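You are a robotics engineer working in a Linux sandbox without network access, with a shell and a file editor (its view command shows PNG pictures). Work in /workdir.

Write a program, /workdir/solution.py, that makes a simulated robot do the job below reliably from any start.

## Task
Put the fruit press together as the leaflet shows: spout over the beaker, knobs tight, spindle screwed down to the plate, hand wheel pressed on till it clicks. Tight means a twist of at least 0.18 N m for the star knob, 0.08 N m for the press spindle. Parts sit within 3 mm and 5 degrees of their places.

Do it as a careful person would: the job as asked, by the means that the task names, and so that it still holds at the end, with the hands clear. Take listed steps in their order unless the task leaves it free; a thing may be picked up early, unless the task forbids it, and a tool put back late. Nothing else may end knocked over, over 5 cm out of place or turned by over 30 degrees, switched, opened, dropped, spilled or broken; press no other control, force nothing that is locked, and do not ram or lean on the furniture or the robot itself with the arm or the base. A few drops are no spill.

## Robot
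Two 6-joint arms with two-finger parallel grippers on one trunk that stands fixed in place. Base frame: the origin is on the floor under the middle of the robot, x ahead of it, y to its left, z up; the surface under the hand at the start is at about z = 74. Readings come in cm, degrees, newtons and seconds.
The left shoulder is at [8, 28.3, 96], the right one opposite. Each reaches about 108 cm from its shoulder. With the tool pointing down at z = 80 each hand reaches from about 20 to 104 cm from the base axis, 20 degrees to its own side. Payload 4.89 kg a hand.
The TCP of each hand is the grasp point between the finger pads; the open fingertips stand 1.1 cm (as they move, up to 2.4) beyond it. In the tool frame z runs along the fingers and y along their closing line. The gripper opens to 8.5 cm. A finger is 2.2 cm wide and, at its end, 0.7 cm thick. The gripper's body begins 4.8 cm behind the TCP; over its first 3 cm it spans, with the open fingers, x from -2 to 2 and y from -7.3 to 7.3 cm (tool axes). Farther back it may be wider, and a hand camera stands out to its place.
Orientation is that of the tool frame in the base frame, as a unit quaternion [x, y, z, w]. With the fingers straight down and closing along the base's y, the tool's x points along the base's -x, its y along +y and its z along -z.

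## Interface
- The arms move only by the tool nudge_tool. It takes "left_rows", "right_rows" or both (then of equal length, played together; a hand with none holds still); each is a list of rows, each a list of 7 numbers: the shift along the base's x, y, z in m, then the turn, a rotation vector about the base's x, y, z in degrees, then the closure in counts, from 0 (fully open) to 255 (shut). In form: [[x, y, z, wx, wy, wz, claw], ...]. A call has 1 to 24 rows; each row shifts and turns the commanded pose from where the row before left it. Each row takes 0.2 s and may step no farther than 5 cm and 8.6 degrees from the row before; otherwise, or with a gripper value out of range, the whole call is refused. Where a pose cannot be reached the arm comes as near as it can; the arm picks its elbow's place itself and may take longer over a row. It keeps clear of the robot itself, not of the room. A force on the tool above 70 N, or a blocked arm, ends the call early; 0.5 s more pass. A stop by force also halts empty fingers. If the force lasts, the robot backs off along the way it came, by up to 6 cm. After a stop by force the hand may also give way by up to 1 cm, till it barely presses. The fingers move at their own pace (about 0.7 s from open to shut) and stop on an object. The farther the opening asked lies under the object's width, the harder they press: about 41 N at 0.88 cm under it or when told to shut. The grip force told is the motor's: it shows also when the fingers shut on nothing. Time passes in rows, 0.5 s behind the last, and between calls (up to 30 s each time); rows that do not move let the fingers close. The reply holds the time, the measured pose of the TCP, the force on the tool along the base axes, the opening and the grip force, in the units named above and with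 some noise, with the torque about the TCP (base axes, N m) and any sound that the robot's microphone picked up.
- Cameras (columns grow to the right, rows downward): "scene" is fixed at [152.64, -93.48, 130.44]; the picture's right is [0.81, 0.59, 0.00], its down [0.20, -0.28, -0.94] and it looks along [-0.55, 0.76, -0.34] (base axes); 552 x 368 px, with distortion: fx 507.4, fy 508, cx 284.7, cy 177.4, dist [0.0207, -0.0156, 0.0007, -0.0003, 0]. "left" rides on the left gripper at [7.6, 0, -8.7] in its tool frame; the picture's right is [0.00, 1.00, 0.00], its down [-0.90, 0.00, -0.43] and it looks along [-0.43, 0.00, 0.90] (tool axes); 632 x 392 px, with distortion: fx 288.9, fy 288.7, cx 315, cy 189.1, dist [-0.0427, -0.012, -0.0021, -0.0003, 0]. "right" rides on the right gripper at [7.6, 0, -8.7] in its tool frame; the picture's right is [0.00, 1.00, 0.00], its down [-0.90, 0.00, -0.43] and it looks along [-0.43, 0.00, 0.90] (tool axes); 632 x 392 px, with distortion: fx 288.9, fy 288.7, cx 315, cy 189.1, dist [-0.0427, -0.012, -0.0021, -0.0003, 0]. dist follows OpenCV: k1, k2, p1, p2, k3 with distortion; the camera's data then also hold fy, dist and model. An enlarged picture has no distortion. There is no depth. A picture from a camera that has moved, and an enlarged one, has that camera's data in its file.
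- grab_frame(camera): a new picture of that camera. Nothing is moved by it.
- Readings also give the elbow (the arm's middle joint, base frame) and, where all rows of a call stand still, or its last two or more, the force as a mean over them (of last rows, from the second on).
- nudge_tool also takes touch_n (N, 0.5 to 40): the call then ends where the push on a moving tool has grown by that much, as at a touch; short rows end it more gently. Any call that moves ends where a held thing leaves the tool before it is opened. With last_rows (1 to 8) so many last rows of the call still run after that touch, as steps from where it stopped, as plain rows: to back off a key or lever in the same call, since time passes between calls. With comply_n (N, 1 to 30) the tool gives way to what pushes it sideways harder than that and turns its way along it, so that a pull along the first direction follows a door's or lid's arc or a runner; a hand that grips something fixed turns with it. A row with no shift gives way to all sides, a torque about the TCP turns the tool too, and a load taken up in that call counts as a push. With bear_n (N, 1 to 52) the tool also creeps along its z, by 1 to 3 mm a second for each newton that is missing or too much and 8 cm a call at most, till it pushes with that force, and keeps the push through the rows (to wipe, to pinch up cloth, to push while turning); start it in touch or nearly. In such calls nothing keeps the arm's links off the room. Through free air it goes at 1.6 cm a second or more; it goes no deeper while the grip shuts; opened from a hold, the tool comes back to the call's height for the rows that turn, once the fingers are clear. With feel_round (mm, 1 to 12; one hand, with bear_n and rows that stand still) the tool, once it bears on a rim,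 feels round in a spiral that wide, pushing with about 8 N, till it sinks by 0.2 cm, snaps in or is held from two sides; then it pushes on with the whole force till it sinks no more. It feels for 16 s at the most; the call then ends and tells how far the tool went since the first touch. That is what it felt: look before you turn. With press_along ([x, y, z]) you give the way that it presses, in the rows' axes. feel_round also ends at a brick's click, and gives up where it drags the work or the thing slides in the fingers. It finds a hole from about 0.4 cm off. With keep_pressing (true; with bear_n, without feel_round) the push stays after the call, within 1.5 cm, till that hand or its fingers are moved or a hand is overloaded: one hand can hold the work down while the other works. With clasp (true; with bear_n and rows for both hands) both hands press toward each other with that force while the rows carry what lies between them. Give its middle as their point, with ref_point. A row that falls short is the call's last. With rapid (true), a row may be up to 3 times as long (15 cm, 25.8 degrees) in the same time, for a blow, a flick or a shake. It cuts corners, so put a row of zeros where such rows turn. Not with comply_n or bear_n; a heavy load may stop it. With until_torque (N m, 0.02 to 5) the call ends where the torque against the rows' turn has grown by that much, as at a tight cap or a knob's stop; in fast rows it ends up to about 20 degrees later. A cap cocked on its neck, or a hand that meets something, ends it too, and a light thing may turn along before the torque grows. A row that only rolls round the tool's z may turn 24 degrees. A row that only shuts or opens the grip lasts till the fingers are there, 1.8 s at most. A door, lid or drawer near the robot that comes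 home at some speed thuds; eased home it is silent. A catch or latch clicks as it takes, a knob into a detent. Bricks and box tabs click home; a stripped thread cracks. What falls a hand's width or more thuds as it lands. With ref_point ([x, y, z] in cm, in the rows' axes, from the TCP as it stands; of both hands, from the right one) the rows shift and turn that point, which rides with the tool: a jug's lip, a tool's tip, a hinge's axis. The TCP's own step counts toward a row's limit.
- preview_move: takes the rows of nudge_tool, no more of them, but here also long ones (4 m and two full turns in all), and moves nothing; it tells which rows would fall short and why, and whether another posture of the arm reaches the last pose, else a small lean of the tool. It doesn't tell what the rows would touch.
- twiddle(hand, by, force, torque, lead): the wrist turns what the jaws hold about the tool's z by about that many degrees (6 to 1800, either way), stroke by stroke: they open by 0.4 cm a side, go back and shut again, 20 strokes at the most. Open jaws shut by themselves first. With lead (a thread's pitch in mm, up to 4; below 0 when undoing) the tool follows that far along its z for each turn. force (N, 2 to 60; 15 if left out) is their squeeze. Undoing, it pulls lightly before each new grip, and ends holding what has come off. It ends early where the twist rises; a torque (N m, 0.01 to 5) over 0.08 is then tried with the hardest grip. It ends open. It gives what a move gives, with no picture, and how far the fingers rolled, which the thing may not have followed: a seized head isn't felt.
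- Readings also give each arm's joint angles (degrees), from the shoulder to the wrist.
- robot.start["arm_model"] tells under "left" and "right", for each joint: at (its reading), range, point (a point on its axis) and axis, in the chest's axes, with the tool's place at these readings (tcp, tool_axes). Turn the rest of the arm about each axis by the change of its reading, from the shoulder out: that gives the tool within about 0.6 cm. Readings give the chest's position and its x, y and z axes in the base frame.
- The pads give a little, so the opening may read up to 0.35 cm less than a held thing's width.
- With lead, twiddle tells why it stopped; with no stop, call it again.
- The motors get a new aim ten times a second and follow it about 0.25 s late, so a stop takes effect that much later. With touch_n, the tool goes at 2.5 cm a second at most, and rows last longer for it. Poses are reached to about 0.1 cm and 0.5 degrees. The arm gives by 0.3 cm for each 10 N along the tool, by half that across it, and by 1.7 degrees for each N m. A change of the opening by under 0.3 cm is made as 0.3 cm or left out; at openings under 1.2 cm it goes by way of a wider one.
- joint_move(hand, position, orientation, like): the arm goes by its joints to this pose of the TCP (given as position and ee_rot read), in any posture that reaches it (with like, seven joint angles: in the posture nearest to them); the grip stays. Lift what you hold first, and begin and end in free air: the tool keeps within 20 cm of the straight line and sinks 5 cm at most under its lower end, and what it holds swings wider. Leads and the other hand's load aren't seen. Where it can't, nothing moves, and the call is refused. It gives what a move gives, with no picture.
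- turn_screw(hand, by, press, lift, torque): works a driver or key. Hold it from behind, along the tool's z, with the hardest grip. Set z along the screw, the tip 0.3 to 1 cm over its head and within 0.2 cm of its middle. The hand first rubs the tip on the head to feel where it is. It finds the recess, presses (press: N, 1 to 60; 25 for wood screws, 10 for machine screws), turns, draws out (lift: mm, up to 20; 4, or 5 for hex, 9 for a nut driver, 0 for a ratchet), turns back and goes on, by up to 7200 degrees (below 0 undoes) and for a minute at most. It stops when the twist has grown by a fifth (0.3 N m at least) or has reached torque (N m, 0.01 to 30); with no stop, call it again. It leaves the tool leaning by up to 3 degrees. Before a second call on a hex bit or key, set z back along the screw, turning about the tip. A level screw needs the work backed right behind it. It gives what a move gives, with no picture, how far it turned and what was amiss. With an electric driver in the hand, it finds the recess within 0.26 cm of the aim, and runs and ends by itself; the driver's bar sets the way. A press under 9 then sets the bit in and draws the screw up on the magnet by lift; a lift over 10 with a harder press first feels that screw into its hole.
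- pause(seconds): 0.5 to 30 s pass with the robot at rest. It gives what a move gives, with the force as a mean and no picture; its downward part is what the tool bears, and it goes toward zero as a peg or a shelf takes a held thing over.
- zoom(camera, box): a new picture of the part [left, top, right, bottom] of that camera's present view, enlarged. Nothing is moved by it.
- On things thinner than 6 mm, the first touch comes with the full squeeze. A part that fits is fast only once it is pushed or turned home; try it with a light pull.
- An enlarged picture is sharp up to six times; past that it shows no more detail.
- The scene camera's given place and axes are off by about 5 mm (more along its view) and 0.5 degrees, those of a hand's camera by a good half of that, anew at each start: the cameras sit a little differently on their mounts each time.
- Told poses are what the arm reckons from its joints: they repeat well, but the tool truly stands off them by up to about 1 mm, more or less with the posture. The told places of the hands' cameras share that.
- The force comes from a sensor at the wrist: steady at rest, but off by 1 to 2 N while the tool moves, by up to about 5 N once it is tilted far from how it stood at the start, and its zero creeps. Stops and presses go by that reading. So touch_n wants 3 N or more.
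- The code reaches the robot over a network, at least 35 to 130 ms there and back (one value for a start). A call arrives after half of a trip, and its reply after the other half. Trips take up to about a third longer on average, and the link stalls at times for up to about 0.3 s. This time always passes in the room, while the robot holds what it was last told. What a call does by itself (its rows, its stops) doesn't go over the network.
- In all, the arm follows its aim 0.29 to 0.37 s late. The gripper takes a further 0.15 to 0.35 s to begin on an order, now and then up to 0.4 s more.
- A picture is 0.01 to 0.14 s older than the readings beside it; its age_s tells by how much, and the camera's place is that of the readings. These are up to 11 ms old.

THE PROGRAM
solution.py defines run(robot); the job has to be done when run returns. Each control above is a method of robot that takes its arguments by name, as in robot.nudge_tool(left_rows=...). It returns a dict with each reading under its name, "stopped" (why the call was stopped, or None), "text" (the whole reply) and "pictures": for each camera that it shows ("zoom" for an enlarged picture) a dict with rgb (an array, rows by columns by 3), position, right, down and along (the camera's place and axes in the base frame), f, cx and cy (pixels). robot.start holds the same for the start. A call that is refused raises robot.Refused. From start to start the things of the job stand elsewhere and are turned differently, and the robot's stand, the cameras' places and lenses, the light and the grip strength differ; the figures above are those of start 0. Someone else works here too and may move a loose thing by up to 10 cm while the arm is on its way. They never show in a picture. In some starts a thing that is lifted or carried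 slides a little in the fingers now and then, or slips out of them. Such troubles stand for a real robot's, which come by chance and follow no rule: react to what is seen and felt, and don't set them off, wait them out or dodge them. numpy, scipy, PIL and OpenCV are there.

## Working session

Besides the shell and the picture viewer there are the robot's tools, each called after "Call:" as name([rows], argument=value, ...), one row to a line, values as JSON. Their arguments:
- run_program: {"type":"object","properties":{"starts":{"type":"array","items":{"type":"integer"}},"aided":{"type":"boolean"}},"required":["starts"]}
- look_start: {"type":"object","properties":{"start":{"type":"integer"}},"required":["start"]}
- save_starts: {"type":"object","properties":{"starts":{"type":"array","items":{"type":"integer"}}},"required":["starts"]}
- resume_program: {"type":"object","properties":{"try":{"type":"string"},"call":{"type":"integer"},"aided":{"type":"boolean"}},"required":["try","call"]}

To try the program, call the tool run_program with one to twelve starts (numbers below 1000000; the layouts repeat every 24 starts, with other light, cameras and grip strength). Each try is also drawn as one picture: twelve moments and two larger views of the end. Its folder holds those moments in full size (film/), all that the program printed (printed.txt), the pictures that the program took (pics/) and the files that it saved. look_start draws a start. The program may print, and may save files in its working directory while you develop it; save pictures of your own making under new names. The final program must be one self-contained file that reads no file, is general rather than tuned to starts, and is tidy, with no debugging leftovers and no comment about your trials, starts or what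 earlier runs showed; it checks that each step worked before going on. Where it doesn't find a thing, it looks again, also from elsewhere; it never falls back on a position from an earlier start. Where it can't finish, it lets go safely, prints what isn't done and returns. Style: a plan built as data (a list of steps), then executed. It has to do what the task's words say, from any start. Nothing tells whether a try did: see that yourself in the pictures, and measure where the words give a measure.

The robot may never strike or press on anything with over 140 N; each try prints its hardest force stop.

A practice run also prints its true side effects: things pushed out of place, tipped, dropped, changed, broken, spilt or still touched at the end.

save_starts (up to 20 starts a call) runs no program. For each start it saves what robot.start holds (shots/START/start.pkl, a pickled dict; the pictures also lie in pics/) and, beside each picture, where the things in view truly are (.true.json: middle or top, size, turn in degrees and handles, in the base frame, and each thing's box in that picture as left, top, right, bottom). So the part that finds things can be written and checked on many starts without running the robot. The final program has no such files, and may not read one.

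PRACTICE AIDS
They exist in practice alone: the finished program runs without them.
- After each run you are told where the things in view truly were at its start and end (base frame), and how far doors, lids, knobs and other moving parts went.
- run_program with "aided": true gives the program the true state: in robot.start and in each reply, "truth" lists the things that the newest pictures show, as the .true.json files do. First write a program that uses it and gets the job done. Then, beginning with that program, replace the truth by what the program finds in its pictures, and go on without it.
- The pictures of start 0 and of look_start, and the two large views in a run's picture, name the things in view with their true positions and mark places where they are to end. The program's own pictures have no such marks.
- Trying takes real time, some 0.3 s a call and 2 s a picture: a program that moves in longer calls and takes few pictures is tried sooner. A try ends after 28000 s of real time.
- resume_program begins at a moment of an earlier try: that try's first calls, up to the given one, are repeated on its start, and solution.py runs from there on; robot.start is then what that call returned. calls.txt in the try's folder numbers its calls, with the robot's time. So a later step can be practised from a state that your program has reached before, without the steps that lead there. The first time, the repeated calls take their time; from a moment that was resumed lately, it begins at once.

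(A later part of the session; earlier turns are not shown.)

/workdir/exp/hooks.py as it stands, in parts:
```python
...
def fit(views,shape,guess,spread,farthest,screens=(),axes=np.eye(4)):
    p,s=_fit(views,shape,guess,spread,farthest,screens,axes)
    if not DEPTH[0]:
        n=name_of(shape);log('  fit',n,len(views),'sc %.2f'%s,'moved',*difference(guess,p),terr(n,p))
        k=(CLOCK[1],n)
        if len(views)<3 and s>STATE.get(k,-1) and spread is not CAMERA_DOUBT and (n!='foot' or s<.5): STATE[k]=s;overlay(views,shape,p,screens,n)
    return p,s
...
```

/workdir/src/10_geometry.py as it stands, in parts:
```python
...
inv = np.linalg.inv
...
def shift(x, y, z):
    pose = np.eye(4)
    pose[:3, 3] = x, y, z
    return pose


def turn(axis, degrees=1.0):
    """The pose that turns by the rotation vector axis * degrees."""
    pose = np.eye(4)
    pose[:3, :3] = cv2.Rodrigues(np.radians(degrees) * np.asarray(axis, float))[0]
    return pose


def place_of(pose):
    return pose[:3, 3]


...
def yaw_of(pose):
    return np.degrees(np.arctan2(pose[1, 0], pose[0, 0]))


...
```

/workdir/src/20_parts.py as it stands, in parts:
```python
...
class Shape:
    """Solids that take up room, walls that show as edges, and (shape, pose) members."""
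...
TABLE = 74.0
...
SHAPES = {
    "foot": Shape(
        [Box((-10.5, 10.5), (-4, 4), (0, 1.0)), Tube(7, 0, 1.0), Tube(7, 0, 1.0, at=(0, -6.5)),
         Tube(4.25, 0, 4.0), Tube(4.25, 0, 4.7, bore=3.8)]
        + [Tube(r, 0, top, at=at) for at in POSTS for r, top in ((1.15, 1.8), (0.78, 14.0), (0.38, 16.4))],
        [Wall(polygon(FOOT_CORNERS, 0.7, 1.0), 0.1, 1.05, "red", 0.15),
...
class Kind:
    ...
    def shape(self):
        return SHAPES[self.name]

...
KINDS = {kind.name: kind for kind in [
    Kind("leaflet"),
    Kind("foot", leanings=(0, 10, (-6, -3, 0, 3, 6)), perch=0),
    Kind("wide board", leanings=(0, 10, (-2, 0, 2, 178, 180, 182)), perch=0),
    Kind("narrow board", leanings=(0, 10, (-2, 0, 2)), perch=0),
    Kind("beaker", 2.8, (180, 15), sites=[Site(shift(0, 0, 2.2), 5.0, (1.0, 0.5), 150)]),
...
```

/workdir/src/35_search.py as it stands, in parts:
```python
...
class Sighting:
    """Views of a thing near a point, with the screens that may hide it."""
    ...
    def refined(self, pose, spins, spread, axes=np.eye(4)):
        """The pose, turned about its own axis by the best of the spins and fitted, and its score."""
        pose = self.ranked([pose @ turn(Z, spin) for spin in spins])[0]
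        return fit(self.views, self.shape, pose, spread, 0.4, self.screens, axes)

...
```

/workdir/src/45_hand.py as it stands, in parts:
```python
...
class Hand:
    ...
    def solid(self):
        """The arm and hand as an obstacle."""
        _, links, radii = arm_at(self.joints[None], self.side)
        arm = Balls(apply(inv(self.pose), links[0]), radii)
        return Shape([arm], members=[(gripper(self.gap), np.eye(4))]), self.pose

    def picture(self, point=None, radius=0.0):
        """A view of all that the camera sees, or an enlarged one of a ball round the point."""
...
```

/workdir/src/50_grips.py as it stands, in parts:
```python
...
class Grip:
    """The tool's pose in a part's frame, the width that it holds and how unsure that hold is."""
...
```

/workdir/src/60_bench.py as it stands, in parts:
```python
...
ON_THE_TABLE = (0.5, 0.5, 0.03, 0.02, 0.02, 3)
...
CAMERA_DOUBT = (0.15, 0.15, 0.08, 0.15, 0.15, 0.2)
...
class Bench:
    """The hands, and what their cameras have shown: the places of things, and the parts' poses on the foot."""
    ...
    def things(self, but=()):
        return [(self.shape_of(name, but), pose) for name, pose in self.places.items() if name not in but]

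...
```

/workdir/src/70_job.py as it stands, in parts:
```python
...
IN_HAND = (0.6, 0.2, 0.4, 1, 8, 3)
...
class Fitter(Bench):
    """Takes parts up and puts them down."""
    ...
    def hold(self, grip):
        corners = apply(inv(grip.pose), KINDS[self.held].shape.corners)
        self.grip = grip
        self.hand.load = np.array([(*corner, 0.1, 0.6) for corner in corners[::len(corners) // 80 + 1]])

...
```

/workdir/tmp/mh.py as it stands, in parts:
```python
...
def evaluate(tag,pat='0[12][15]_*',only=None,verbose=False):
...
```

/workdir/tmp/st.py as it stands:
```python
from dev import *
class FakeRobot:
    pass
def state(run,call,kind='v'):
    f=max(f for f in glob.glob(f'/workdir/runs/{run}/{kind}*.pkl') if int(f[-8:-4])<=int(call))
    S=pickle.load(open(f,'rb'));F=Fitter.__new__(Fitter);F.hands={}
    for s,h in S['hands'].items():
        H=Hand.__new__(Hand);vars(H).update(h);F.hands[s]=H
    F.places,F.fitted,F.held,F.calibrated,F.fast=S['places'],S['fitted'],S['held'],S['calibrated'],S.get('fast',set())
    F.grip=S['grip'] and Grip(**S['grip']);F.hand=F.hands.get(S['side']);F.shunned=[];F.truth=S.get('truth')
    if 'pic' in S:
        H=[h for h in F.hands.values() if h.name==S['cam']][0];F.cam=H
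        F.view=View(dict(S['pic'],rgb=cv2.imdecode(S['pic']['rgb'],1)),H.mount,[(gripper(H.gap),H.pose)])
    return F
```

View /workdir/tmp/m.png

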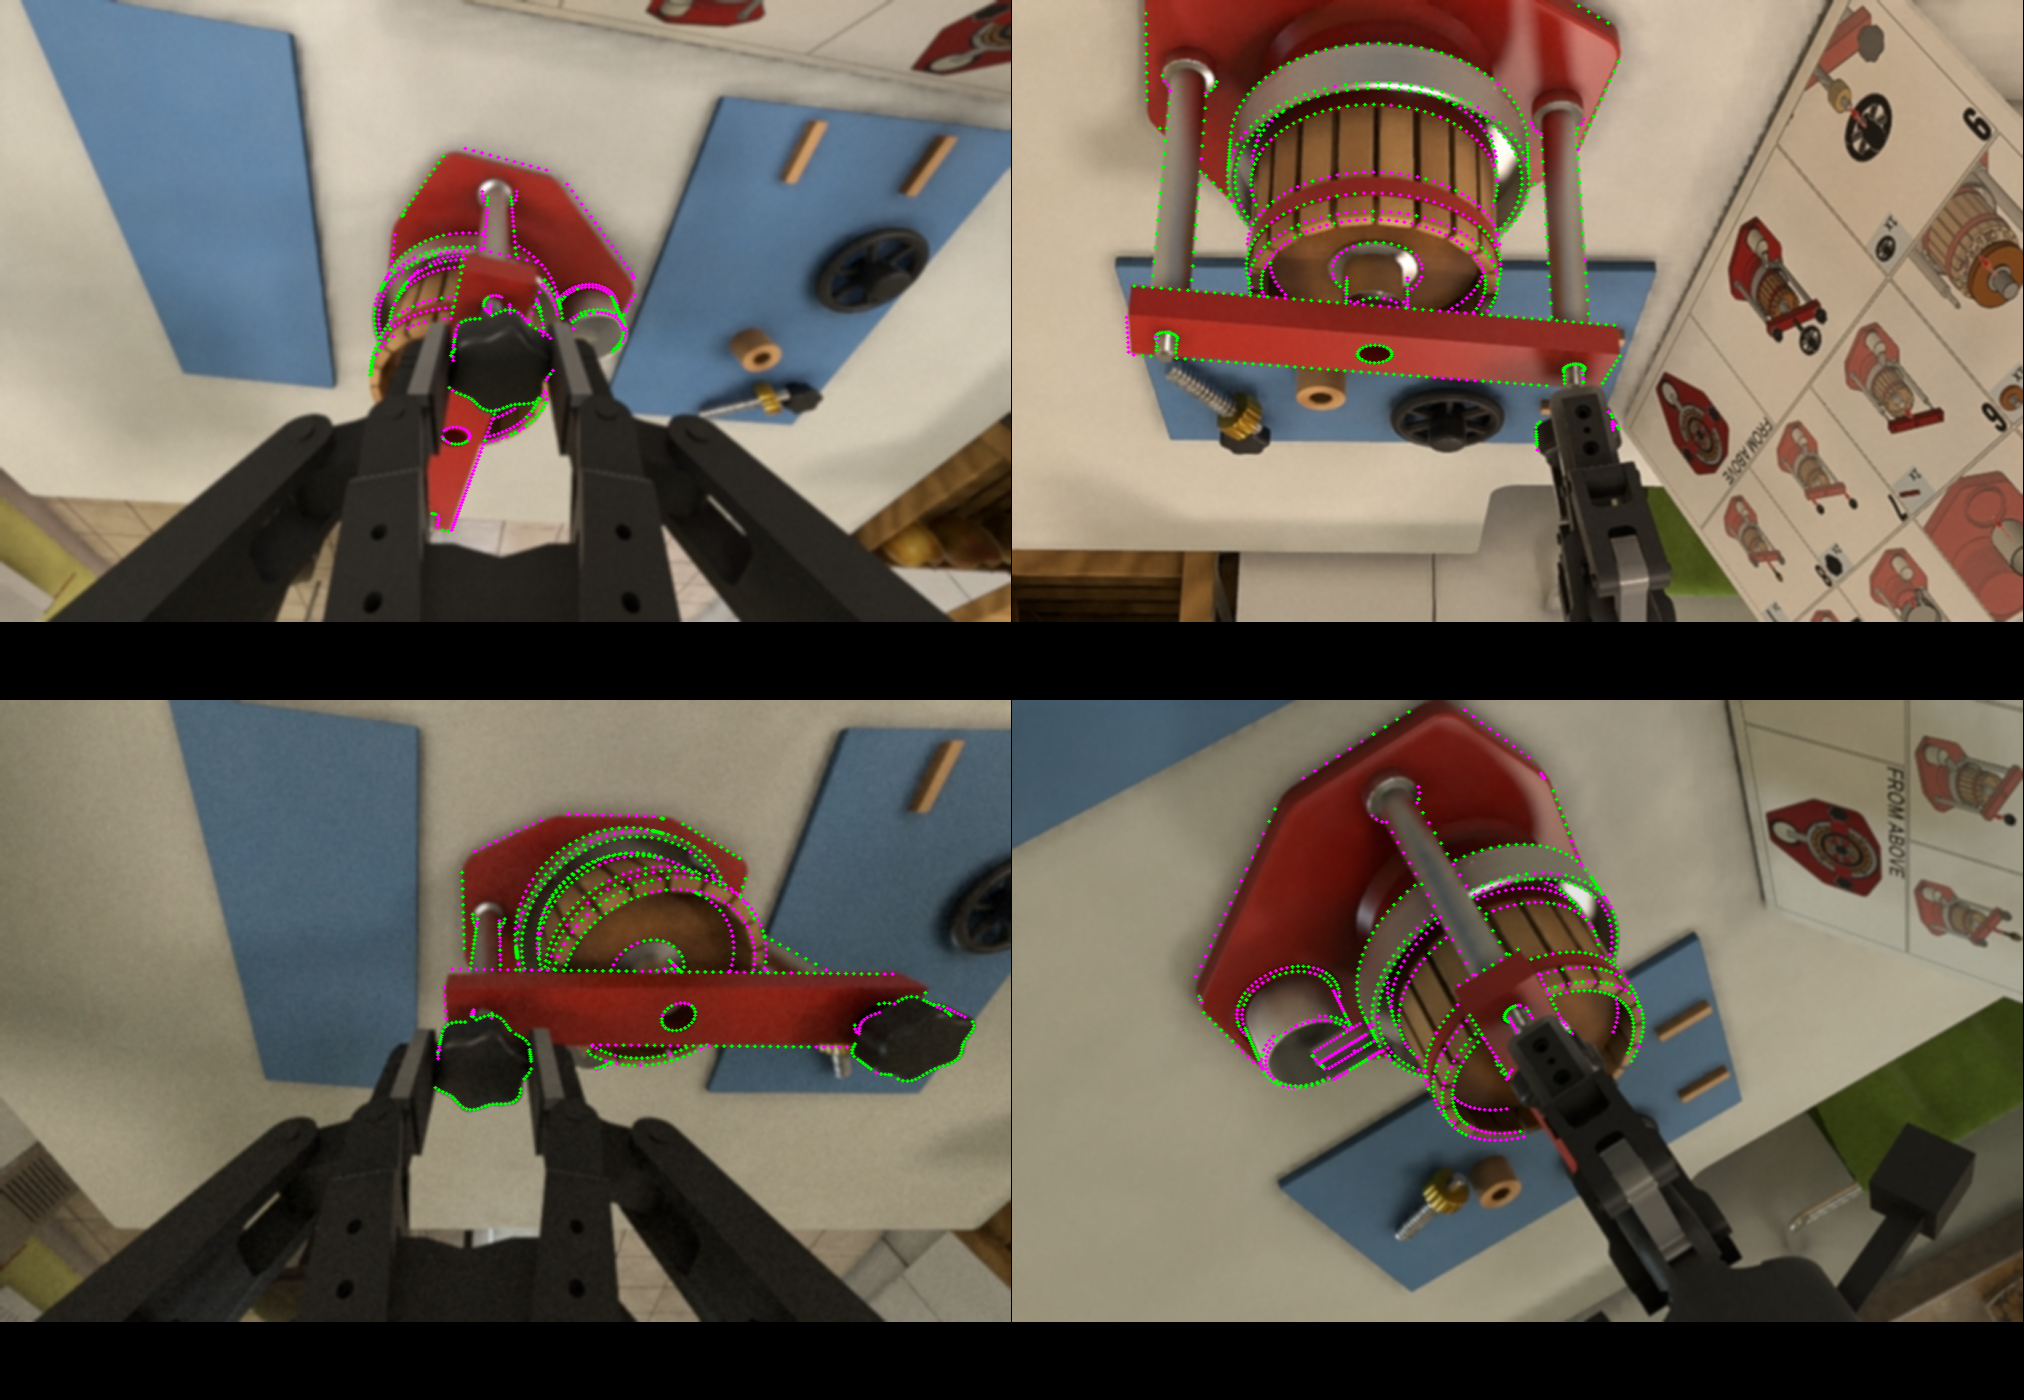

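```bash
cd /workdir/tmp && cat > v1.py <<'E'
from mh import *
import mh
OPT=dict(nominal=0,far=.3,doubt=CAMERA_DOUBT,tight=0,corr=1)
def watch(self, hand, name, guess):
    other=self.hands[-hand.side];s=SHAPES['foot']
    mem=[(KINDS[p].shape if p=='beam' else Shape(KINDS[p].shape.solids), shift(0,0,14) if p=='beam' and OPT['nominal'] else q) for p,q in self.fitted.items() if p!=name]
    press=Shape(s.solids,s.walls,mem)
    screens = [(KINDS[name].shape, guess), *self.things(["foot"])]
    views = [hand.picture(), other.picture()]
    views[1].screens.append(hand.solid())
    foot, score = fit(views, press, self.places["foot"], ON_THE_TABLE, 0.7, screens)
    self.places["foot"] = foot = shift(*place_of(foot)[:2], TABLE) @ turn(Z, yaw_of(foot))
    for view in views:
        if OPT['corr']: view.pose = foot @ inv(fit([view], press, foot, OPT['doubt'], OPT['far'], screens)[0]) @ view.pose
    return views
Bench.watch=watch
def measure_hold(self):
    hand, kind = self.hand, KINDS[self.held]
    guess = hand.pose @ inv(self.grip.pose)
    sighting = Sighting(self.watch(hand, self.held, guess), kind.shape, place_of(guess), self.things())
    spins = [spin for spin in kind.spins if abs(spin) <= (30 if kind.name=='knob' else 0)]
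    pose,score=sighting.refined(guess, spins, OPT['tight'] or IN_HAND, hand.pose)
    self.hold(Grip(inv(pose) @ hand.pose, self.grip.width))
    return pose
Fitter.measure_hold=measure_hold
if __name__=='__main__':
  for o in [{},dict(nominal=1),dict(tight=(.3,.2,.1,.3,.3,1)),dict(far=.6),dict(doubt=(.3,.3,.3,.3,.3,.3)),dict(doubt=(.2,.2,.2,.03,.03,.1)),dict(corr=0)]:
    OPT.update(o);evaluate(str(o),only=['knob','beaker','beam','plate'])
E
time python v1.py
```

```text
{}
  beaker   12 nan 0 lat 0.15/0.33 z 0.10/0.19 mz 0.04 tilt 0.91/2.26 yaw 0.00/0.00
  plate    9 nan 0 lat 0.17/0.44 z 0.07/0.14 mz 0.01 tilt 0.83/1.65 yaw 0.00/0.00
  beam     9 nan 0 lat 0.22/0.44 z 0.10/0.18 mz 0.08 tilt 1.74/4.76 yaw 0.43/0.76
  knob     26 nan 0 lat 0.20/0.52 z 0.22/0.89 mz -0.07 tilt 1.67/4.28 yaw 0.00/0.00
{'nominal': 1}
  beaker   12 nan 0 lat 0.15/0.33 z 0.10/0.19 mz 0.04 tilt 0.91/2.26 yaw 0.00/0.00
  plate    9 nan 0 lat 0.17/0.44 z 0.07/0.14 mz 0.01 tilt 0.83/1.65 yaw 0.00/0.00
  beam     9 nan 0 lat 0.22/0.44 z 0.10/0.18 mz 0.08 tilt 1.74/4.76 yaw 0.43/0.76
  knob     26 nan 0 lat 0.17/0.45 z 0.23/0.92 mz -0.09 tilt 1.53/3.84 yaw 0.00/0.00
{'tight': (0.3, 0.2, 0.1, 0.3, 0.3, 1)}
  beaker   12 nan 0 lat 0.18/0.31 z 0.09/0.20 mz 0.05 tilt 0.63/1.82 yaw 0.00/0.00
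  plate    9 nan 0 lat 0.18/0.44 z 0.23/0.68 mz 0.10 tilt 0.61/0.96 yaw 0.00/0.00
  beam     9 nan 0 lat 0.21/0.44 z 0.08/0.13 mz 0.06 tilt 1.80/4.80 yaw 0.43/0.83
  knob     26 nan 0 lat 0.17/0.44 z 0.23/0.88 mz -0.09 tilt 0.70/2.78 yaw 0.00/0.00
{'far': 0.6}
  beaker   12 nan 0 lat 0.16/0.30 z 0.09/0.19 mz 0.05 tilt 0.62/1.82 yaw 0.00/0.00
  plate    9 nan 0 lat 0.18/0.44 z 0.23/0.68 mz 0.10 tilt 0.61/0.96 yaw 0.00/0.00
  beam     9 nan 0 lat 0.21/0.44 z 0.08/0.13 mz 0.06 tilt 1.80/4.80 yaw 0.43/0.83
  knob     26 nan 0 lat 0.17/0.44 z 0.23/0.88 mz -0.09 tilt 0.70/2.78 yaw 0.00/0.00
{'doubt': (0.3, 0.3, 0.3, 0.3, 0.3, 0.3)}
  beaker   12 nan 0 lat 0.13/0.24 z 0.07/0.15 mz 0.03 tilt 0.62/1.80 yaw 0.00/0.00
  plate    9 nan 0 lat 0.13/0.23 z 0.22/0.67 mz 0.08 tilt 0.60/0.92 yaw 0.00/0.00
  beam     9 nan 0 lat 0.19/0.45 z 0.07/0.09 mz 0.05 tilt 1.80/4.81 yaw 0.41/0.83
  knob     26 nan 0 lat 0.12/0.26 z 0.23/0.84 mz -0.09 tilt 0.70/2.77 yaw 0.00/0.00
{'doubt': (0.2, 0.2, 0.2, 0.03, 0.03, 0.1)}
  beaker   12 nan 0 lat 0.15/0.32 z 0.08/0.17 mz 0.04 tilt 0.62/1.82 yaw 0.00/0.00
  plate    9 nan 0 lat 0.19/0.46 z 0.23/0.67 mz 0.08 tilt 0.60/0.95 yaw 0.00/0.00
  beam     9 nan 0 lat 0.22/0.46 z 0.08/0.14 mz 0.06 tilt 1.80/4.80 yaw 0.40/0.85
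  knob     26 nan 0 lat 0.13/0.28 z 0.22/0.77 mz -0.09 tilt 0.70/2.77 yaw 0.00/0.00
{'corr': 0}
  beaker   12 nan 0 lat 0.22/0.33 z 0.11/0.22 mz 0.06 tilt 0.63/1.82 yaw 0.00/0.00
  plate    9 nan 0 lat 0.18/0.46 z 0.23/0.68 mz 0.09 tilt 0.60/0.94 yaw 0.00/0.00
  beam     9 nan 0 lat 0.21/0.42 z 0.09/0.15 mz 0.07 tilt 1.80/4.80 yaw 0.45/0.82
  knob     26 nan 0 lat 0.21/0.50 z 0.23/0.86 mz -0.08 tilt 0.70/2.78 yaw 0.00/0.00
real	3m41.500s
user	6m49.103s
sys	0m7.389s
```

```bash
cd /workdir/tmp && cat > v2.py <<'E'
from v1 import *
import v1
RS=dict(sig=lambda w:3*w,p=1,k=1)
def robust_step(errors, strength, width, count, prior=None):
    def linearise(function):
        base = function(np.zeros(count))
        return np.stack([function(1e-3 * e) - base for e in np.eye(count)], 1) / 1e-3, base
    slopes, base = linearise(errors)
    weight = np.sqrt(strength) / (1 + (base / width/RS['k']) ** 2)**RS['p'] / RS['sig'](width)
    slopes, base = slopes * weight[:, None], base * weight
    if prior:
        more_slopes, more = linearise(prior)
        slopes, base = np.r_[slopes, more_slopes], np.r_[base, more]
    return -np.linalg.solve(slopes.T @ slopes + 1e-3 * np.eye(count), slopes.T @ base)
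dev.robust_step=robust_step
if __name__=='__main__':
  OPT.update(nominal=1,far=.5,doubt=(.2,.2,.2,.2,.2,.2),tight=(.6,.3,.4,.3,.5,1))
  for tag,o in [('base',{}),('const.12',dict(sig=lambda w:.12)),('cauchy',dict(p=.5)),('gm k2',dict(p=1,k=2)),('const .06',dict(sig=lambda w:.06))]:
    RS.update(o);evaluate(tag,only=['knob','beaker','beam','plate'],verbose=tag=='gm k2')
E
time python v2.py
```

```text
base
  beaker   12 nan 0 lat 0.10/0.17 z 0.11/0.25 mz 0.04 tilt 0.58/1.75 yaw 0.00/0.00
  plate    9 nan 0 lat 0.16/0.41 z 0.06/0.11 mz 0.02 tilt 0.59/0.89 yaw 0.00/0.00
  beam     9 nan 0 lat 0.22/0.46 z 0.09/0.16 mz 0.06 tilt 1.80/4.82 yaw 0.40/0.83
  knob     26 nan 0 lat 0.12/0.24 z 0.21/0.79 mz -0.11 tilt 0.70/2.77 yaw 0.00/0.00
const.12
  beaker   12 nan 0 lat 0.10/0.18 z 0.11/0.28 mz 0.05 tilt 0.58/1.74 yaw 0.00/0.00
  plate    9 nan 0 lat 0.10/0.19 z 0.05/0.10 mz -0.03 tilt 0.59/0.87 yaw 0.00/0.00
  beam     9 nan 0 lat 0.17/0.43 z 0.05/0.11 mz 0.03 tilt 1.75/4.78 yaw 0.37/0.80
  knob     26 nan 0 lat 0.12/0.28 z 0.25/0.93 mz -0.13 tilt 0.70/2.76 yaw 0.00/0.00
cauchy
  beaker   12 nan 0 lat 0.09/0.17 z 0.06/0.13 mz 0.02 tilt 0.57/1.62 yaw 0.00/0.00
  plate    9 nan 0 lat 0.09/0.16 z 0.05/0.09 mz -0.03 tilt 0.53/0.91 yaw 0.00/0.00
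  beam     9 nan 0 lat 0.11/0.21 z 0.04/0.09 mz 0.01 tilt 1.76/4.94 yaw 0.30/0.68
  knob     26 nan 0 lat 0.10/0.16 z 0.25/0.93 mz -0.12 tilt 0.69/2.77 yaw 0.00/0.00
015_start0 beaker [129, 134] [ 0.04 -0.06  0.23  0.2   0.  ] [ 0.04 -0.07  0.1   0.09  0.  ]
015_start13 beaker [130, 135] [-0.11  0.04  0.03  0.49  0.  ] [-0.1   0.05 -0.02  0.02  0.  ]
015_start13 plate [208, 213] [ 0.05  0.01  0.05 -0.22  0.  ] [-0.06 -0.02 -0.   -0.14  0.  ]
015_start13 beam [232, 237] [ 0.1   0.07 -0.04 -0.87  0.07] [-0.06  0.    0.   -0.77  0.1 ]
015_start13 first knob [256, 261] [-0.01  0.07 -0.01  0.08  0.  ] [-0.    0.09 -0.03  0.05  0.  ]
015_start13 second knob [280] [-0.15  0.   -0.13  0.21  0.  ]
015_start13 second knob [306] [-0.14  0.06 -0.03 -0.63  0.  ]
015_start13 second knob [329] [-0.07  0.03 -0.03 -0.56  0.  ]
015_start13 second knob [352] [-0.07  0.1  -0.    0.25  0.  ]
015_start13 second knob [375] [-0.07  0.09 -0.02  0.2   0.  ]
015_start23 beaker [130, 135] [-0.11 -0.01  0.03  0.34  0.  ] [-0.12 -0.08  0.05 -0.63  0.  ]
015_start23 plate [206, 211] [ 0.04 -0.07 -0.01  0.09  0.  ] [-0.   -0.04 -0.09 -0.48  0.  ]
015_start23 beam [231, 236] [ 0.11  0.    0.01 -0.7   0.24] [ 0.2   0.01 -0.07  0.42 -0.22]
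015_start23 first knob [255] [-0.02 -0.03 -0.05 -0.75  0.  ]
015_start23 first knob [278, 283] [ 0.01 -0.04  0.03  0.1   0.  ] [ 0.08 -0.05 -0.06  0.05  0.  ]
015_start23 second knob [303, 308] [-0.02  0.01 -0.    0.26  0.  ] [-0.04 -0.04 -0.14  0.34  0.  ]
015_start9 beaker [131, 136] [-0.07  0.11  0.04 -1.56  0.  ] [-0.15  0.1   0.1  -0.27  0.  ]
015_start9 plate [209, 214] [ 0.02  0.12  0.04 -0.54  0.  ] [0.   0.12 0.   0.2  0.  ]
015_start9 beam [233, 238] [-0.11  0.07  0.01  0.03 -0.32] [ 0.    0.08 -0.04  0.07  0.41]
015_start9 first knob [257] [-0.01  0.04 -0.03 -0.79  0.  ]
015_start9 first knob [280, 285] [-0.03 -0.05  0.05 -0.6   0.  ] [ 0.    0.01 -0.03  0.74  0.  ]
015_start9 first knob [308, 313] [-0.01  0.01 -0.01  0.39  0.  ] [-0.09 -0.05 -0.04 -0.12  0.  ]
015_start9 second knob [332, 337] [-0.07  0.03 -0.04 -0.65  0.  ] [-0.08  0.05 -0.08 -0.04  0.  ]
015_start9 second knob [391, 396] [-0.05  0.17 -0.04 -0.64  0.  ] [-0.11  0.06 -0.07  0.19  0.  ]
021_start0 beaker [131, 136] [ 0.05 -0.03  0.24 -0.7   0.  ] [-0.03 -0.11  0.3   0.25  0.  ]
021_start0 plate [275, 280] [-0.06  0.02  0.12 -0.66  0.  ] [-0.07  0.07 -0.04  0.46  0.  ]
021_start0 beam [299, 304] [-0.05  0.07 -0.03 -0.66  0.03] [ 0.02  0.08  0.02 -0.64 -0.63]
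021_start0 first knob [324, 329] [-0.16  0.08 -0.01  0.11  0.  ] [-0.04 -0.03 -0.01  0.1   0.  ]
021_start10 beaker [134, 139] [ 0.03 -0.01  0.06 -0.75  0.  ] [-0.   -0.01 -0.02 -0.34  0.  ]
021_start14 beaker [133, 138] [-0.   -0.02 -0.03  0.3   0.  ] [-0.04 -0.02 -0.06  0.13  0.  ]
021_start14 plate [209, 214] [-0.01  0.06  0.11 -0.48  0.  ] [-0.07  0.02 -0.03  0.28  0.  ]
021_start14 beam [233, 238] [ 0.03  0.01  0.05  0.23 -0.45] [-0.02 -0.04  0.03 -0.17  0.25]
021_start14 first knob [257, 262] [-0.04 -0.04  0.05  0.1   0.  ] [ 0.03  0.    0.03 -0.36  0.  ]
021_start14 second knob [407, 412] [-0.07 -0.   -0.05  0.12  0.  ] [ 0.03  0.01 -0.08 -0.32  0.  ]
021_start17 beaker [163, 168] [-0.05  0.06  0.05  0.48  0.  ] [-0.03 -0.04  0.06 -0.03  0.  ]
021_start17 plate [321, 326] [-0.05 -0.15  0.1  -0.94  0.  ] [-0.14  0.09 -0.05  0.18  0.  ]
021_start17 beam [345, 350] [-0.04  0.04 -0.02  0.16 -0.08] [-0.06  0.05 -0.02  0.25  0.42]
021_start17 first knob [370, 375] [-0.2  -0.03 -0.11 -0.64  0.  ] [ 0.   -0.05 -0.08 -0.68  0.  ]
021_start17 first knob [395, 400] [ 0.07 -0.08 -0.07 -2.77  0.  ] [ 0.06 -0.1  -0.06  2.65  0.  ]
021_start17 first knob [452, 457] [-0.2  -0.22 -0.04  0.26  0.  ] [-0.11 -0.03 -0.25 -0.28  0.  ]
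021_start17 first knob [508, 513] [-0.2  -0.13 -0.69 -0.86  0.  ] [-0.21 -0.02 -0.72  0.73  0.  ]
021_start17 first knob [606, 611] [-0.1  -0.05 -0.81  0.15  0.  ] [ 0.01 -0.09 -0.92 -0.43  0.  ]
021_start2 beaker [129, 134] [ 0.04 -0.05 -0.03 -0.93  0.  ] [ 0.05 -0.04 -0.03 -1.16  0.  ]
021_start2 plate [206, 211] [0.01 0.09 0.05 0.14 0.  ] [-0.05  0.05  0.02 -1.    0.  ]
021_start2 beam [230, 235] [-0.   -0.1  -0.01 -4.62 -0.1 ] [-0.03 -0.15  0.05 -4.95 -0.14]
021_start2 first knob [255, 260] [ 0.13 -0.12 -0.05  0.13  0.  ] [ 0.08 -0.15 -0.11 -0.32  0.  ]
021_start2 second knob [352, 357] [ 0.05 -0.02 -0.05  0.1   0.  ] [ 0.02 -0.03 -0.07 -0.31  0.  ]
021_start20 beaker [129, 134] [ 0.01 -0.07 -0.01 -0.65  0.  ] [ 0.01 -0.05 -0.    0.61  0.  ]
021_start22 beaker [131, 136] [ 0.03 -0.01 -0.01  0.1   0.  ] [ 0.05 -0.03 -0.03  0.26  0.  ]
021_start22 plate [249, 254] [0.09 0.04 0.09 0.67 0.  ] [ 0.02 -0.02 -0.07 -0.3   0.  ]
021_start22 beam [274, 279] [-0.06  0.02  0.03 -1.89 -0.28] [ 0.15  0.01 -0.01 -1.87  0.04]
021_start22 first knob [298, 303] [ 0.02 -0.01 -0.05 -0.71  0.  ] [ 0.04 -0.01 -0.05 -0.02  0.  ]
021_start22 second knob [402, 407] [ 0.04 -0.08 -0.06  0.5   0.  ] [ 0.01  0.06 -0.04 -0.22  0.  ]
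021_start4 beaker [129, 134] [0.04 0.02 0.07 0.49 0.  ] [ 0.01 -0.03 -0.01 -0.12  0.  ]
021_start4 plate [210, 215] [ 0.07 -0.02  0.02 -0.77  0.  ] [ 0.04 -0.07 -0.04 -0.58  0.  ]
021_start4 beam [234, 239] [ 0.03 -0.08  0.02  0.54 -0.17] [-0.07  0.02  0.04  0.17  0.09]
gm k2
  beaker   12 nan 0 lat 0.09/0.19 z 0.10/0.30 mz 0.04 tilt 0.58/1.56 yaw 0.00/0.00
  plate    9 nan 0 lat 0.09/0.17 z 0.05/0.09 mz -0.03 tilt 0.53/1.00 yaw 0.00/0.00
  beam     9 nan 0 lat 0.11/0.20 z 0.04/0.07 mz 0.00 tilt 1.77/4.95 yaw 0.31/0.63
  knob     26 nan 0 lat 0.10/0.21 z 0.24/0.92 mz -0.12 tilt 0.69/2.77 yaw 0.00/0.00
const .06
  beaker   12 nan 0 lat 0.09/0.16 z 0.13/0.37 mz 0.06 tilt 0.62/1.74 yaw 0.00/0.00
  plate    9 nan 0 lat 0.11/0.23 z 0.06/0.09 mz -0.02 tilt 0.65/1.50 yaw 0.00/0.00
  beam     9 nan 0 lat 0.13/0.20 z 0.05/0.08 mz 0.01 tilt 1.72/4.88 yaw 0.30/0.56
  knob     26 nan 0 lat 0.11/0.35 z 0.23/0.92 mz -0.11 tilt 0.67/2.69 yaw 0.00/0.00
real	2m47.573s
user	5m8.442s
sys	0m6.100s
```

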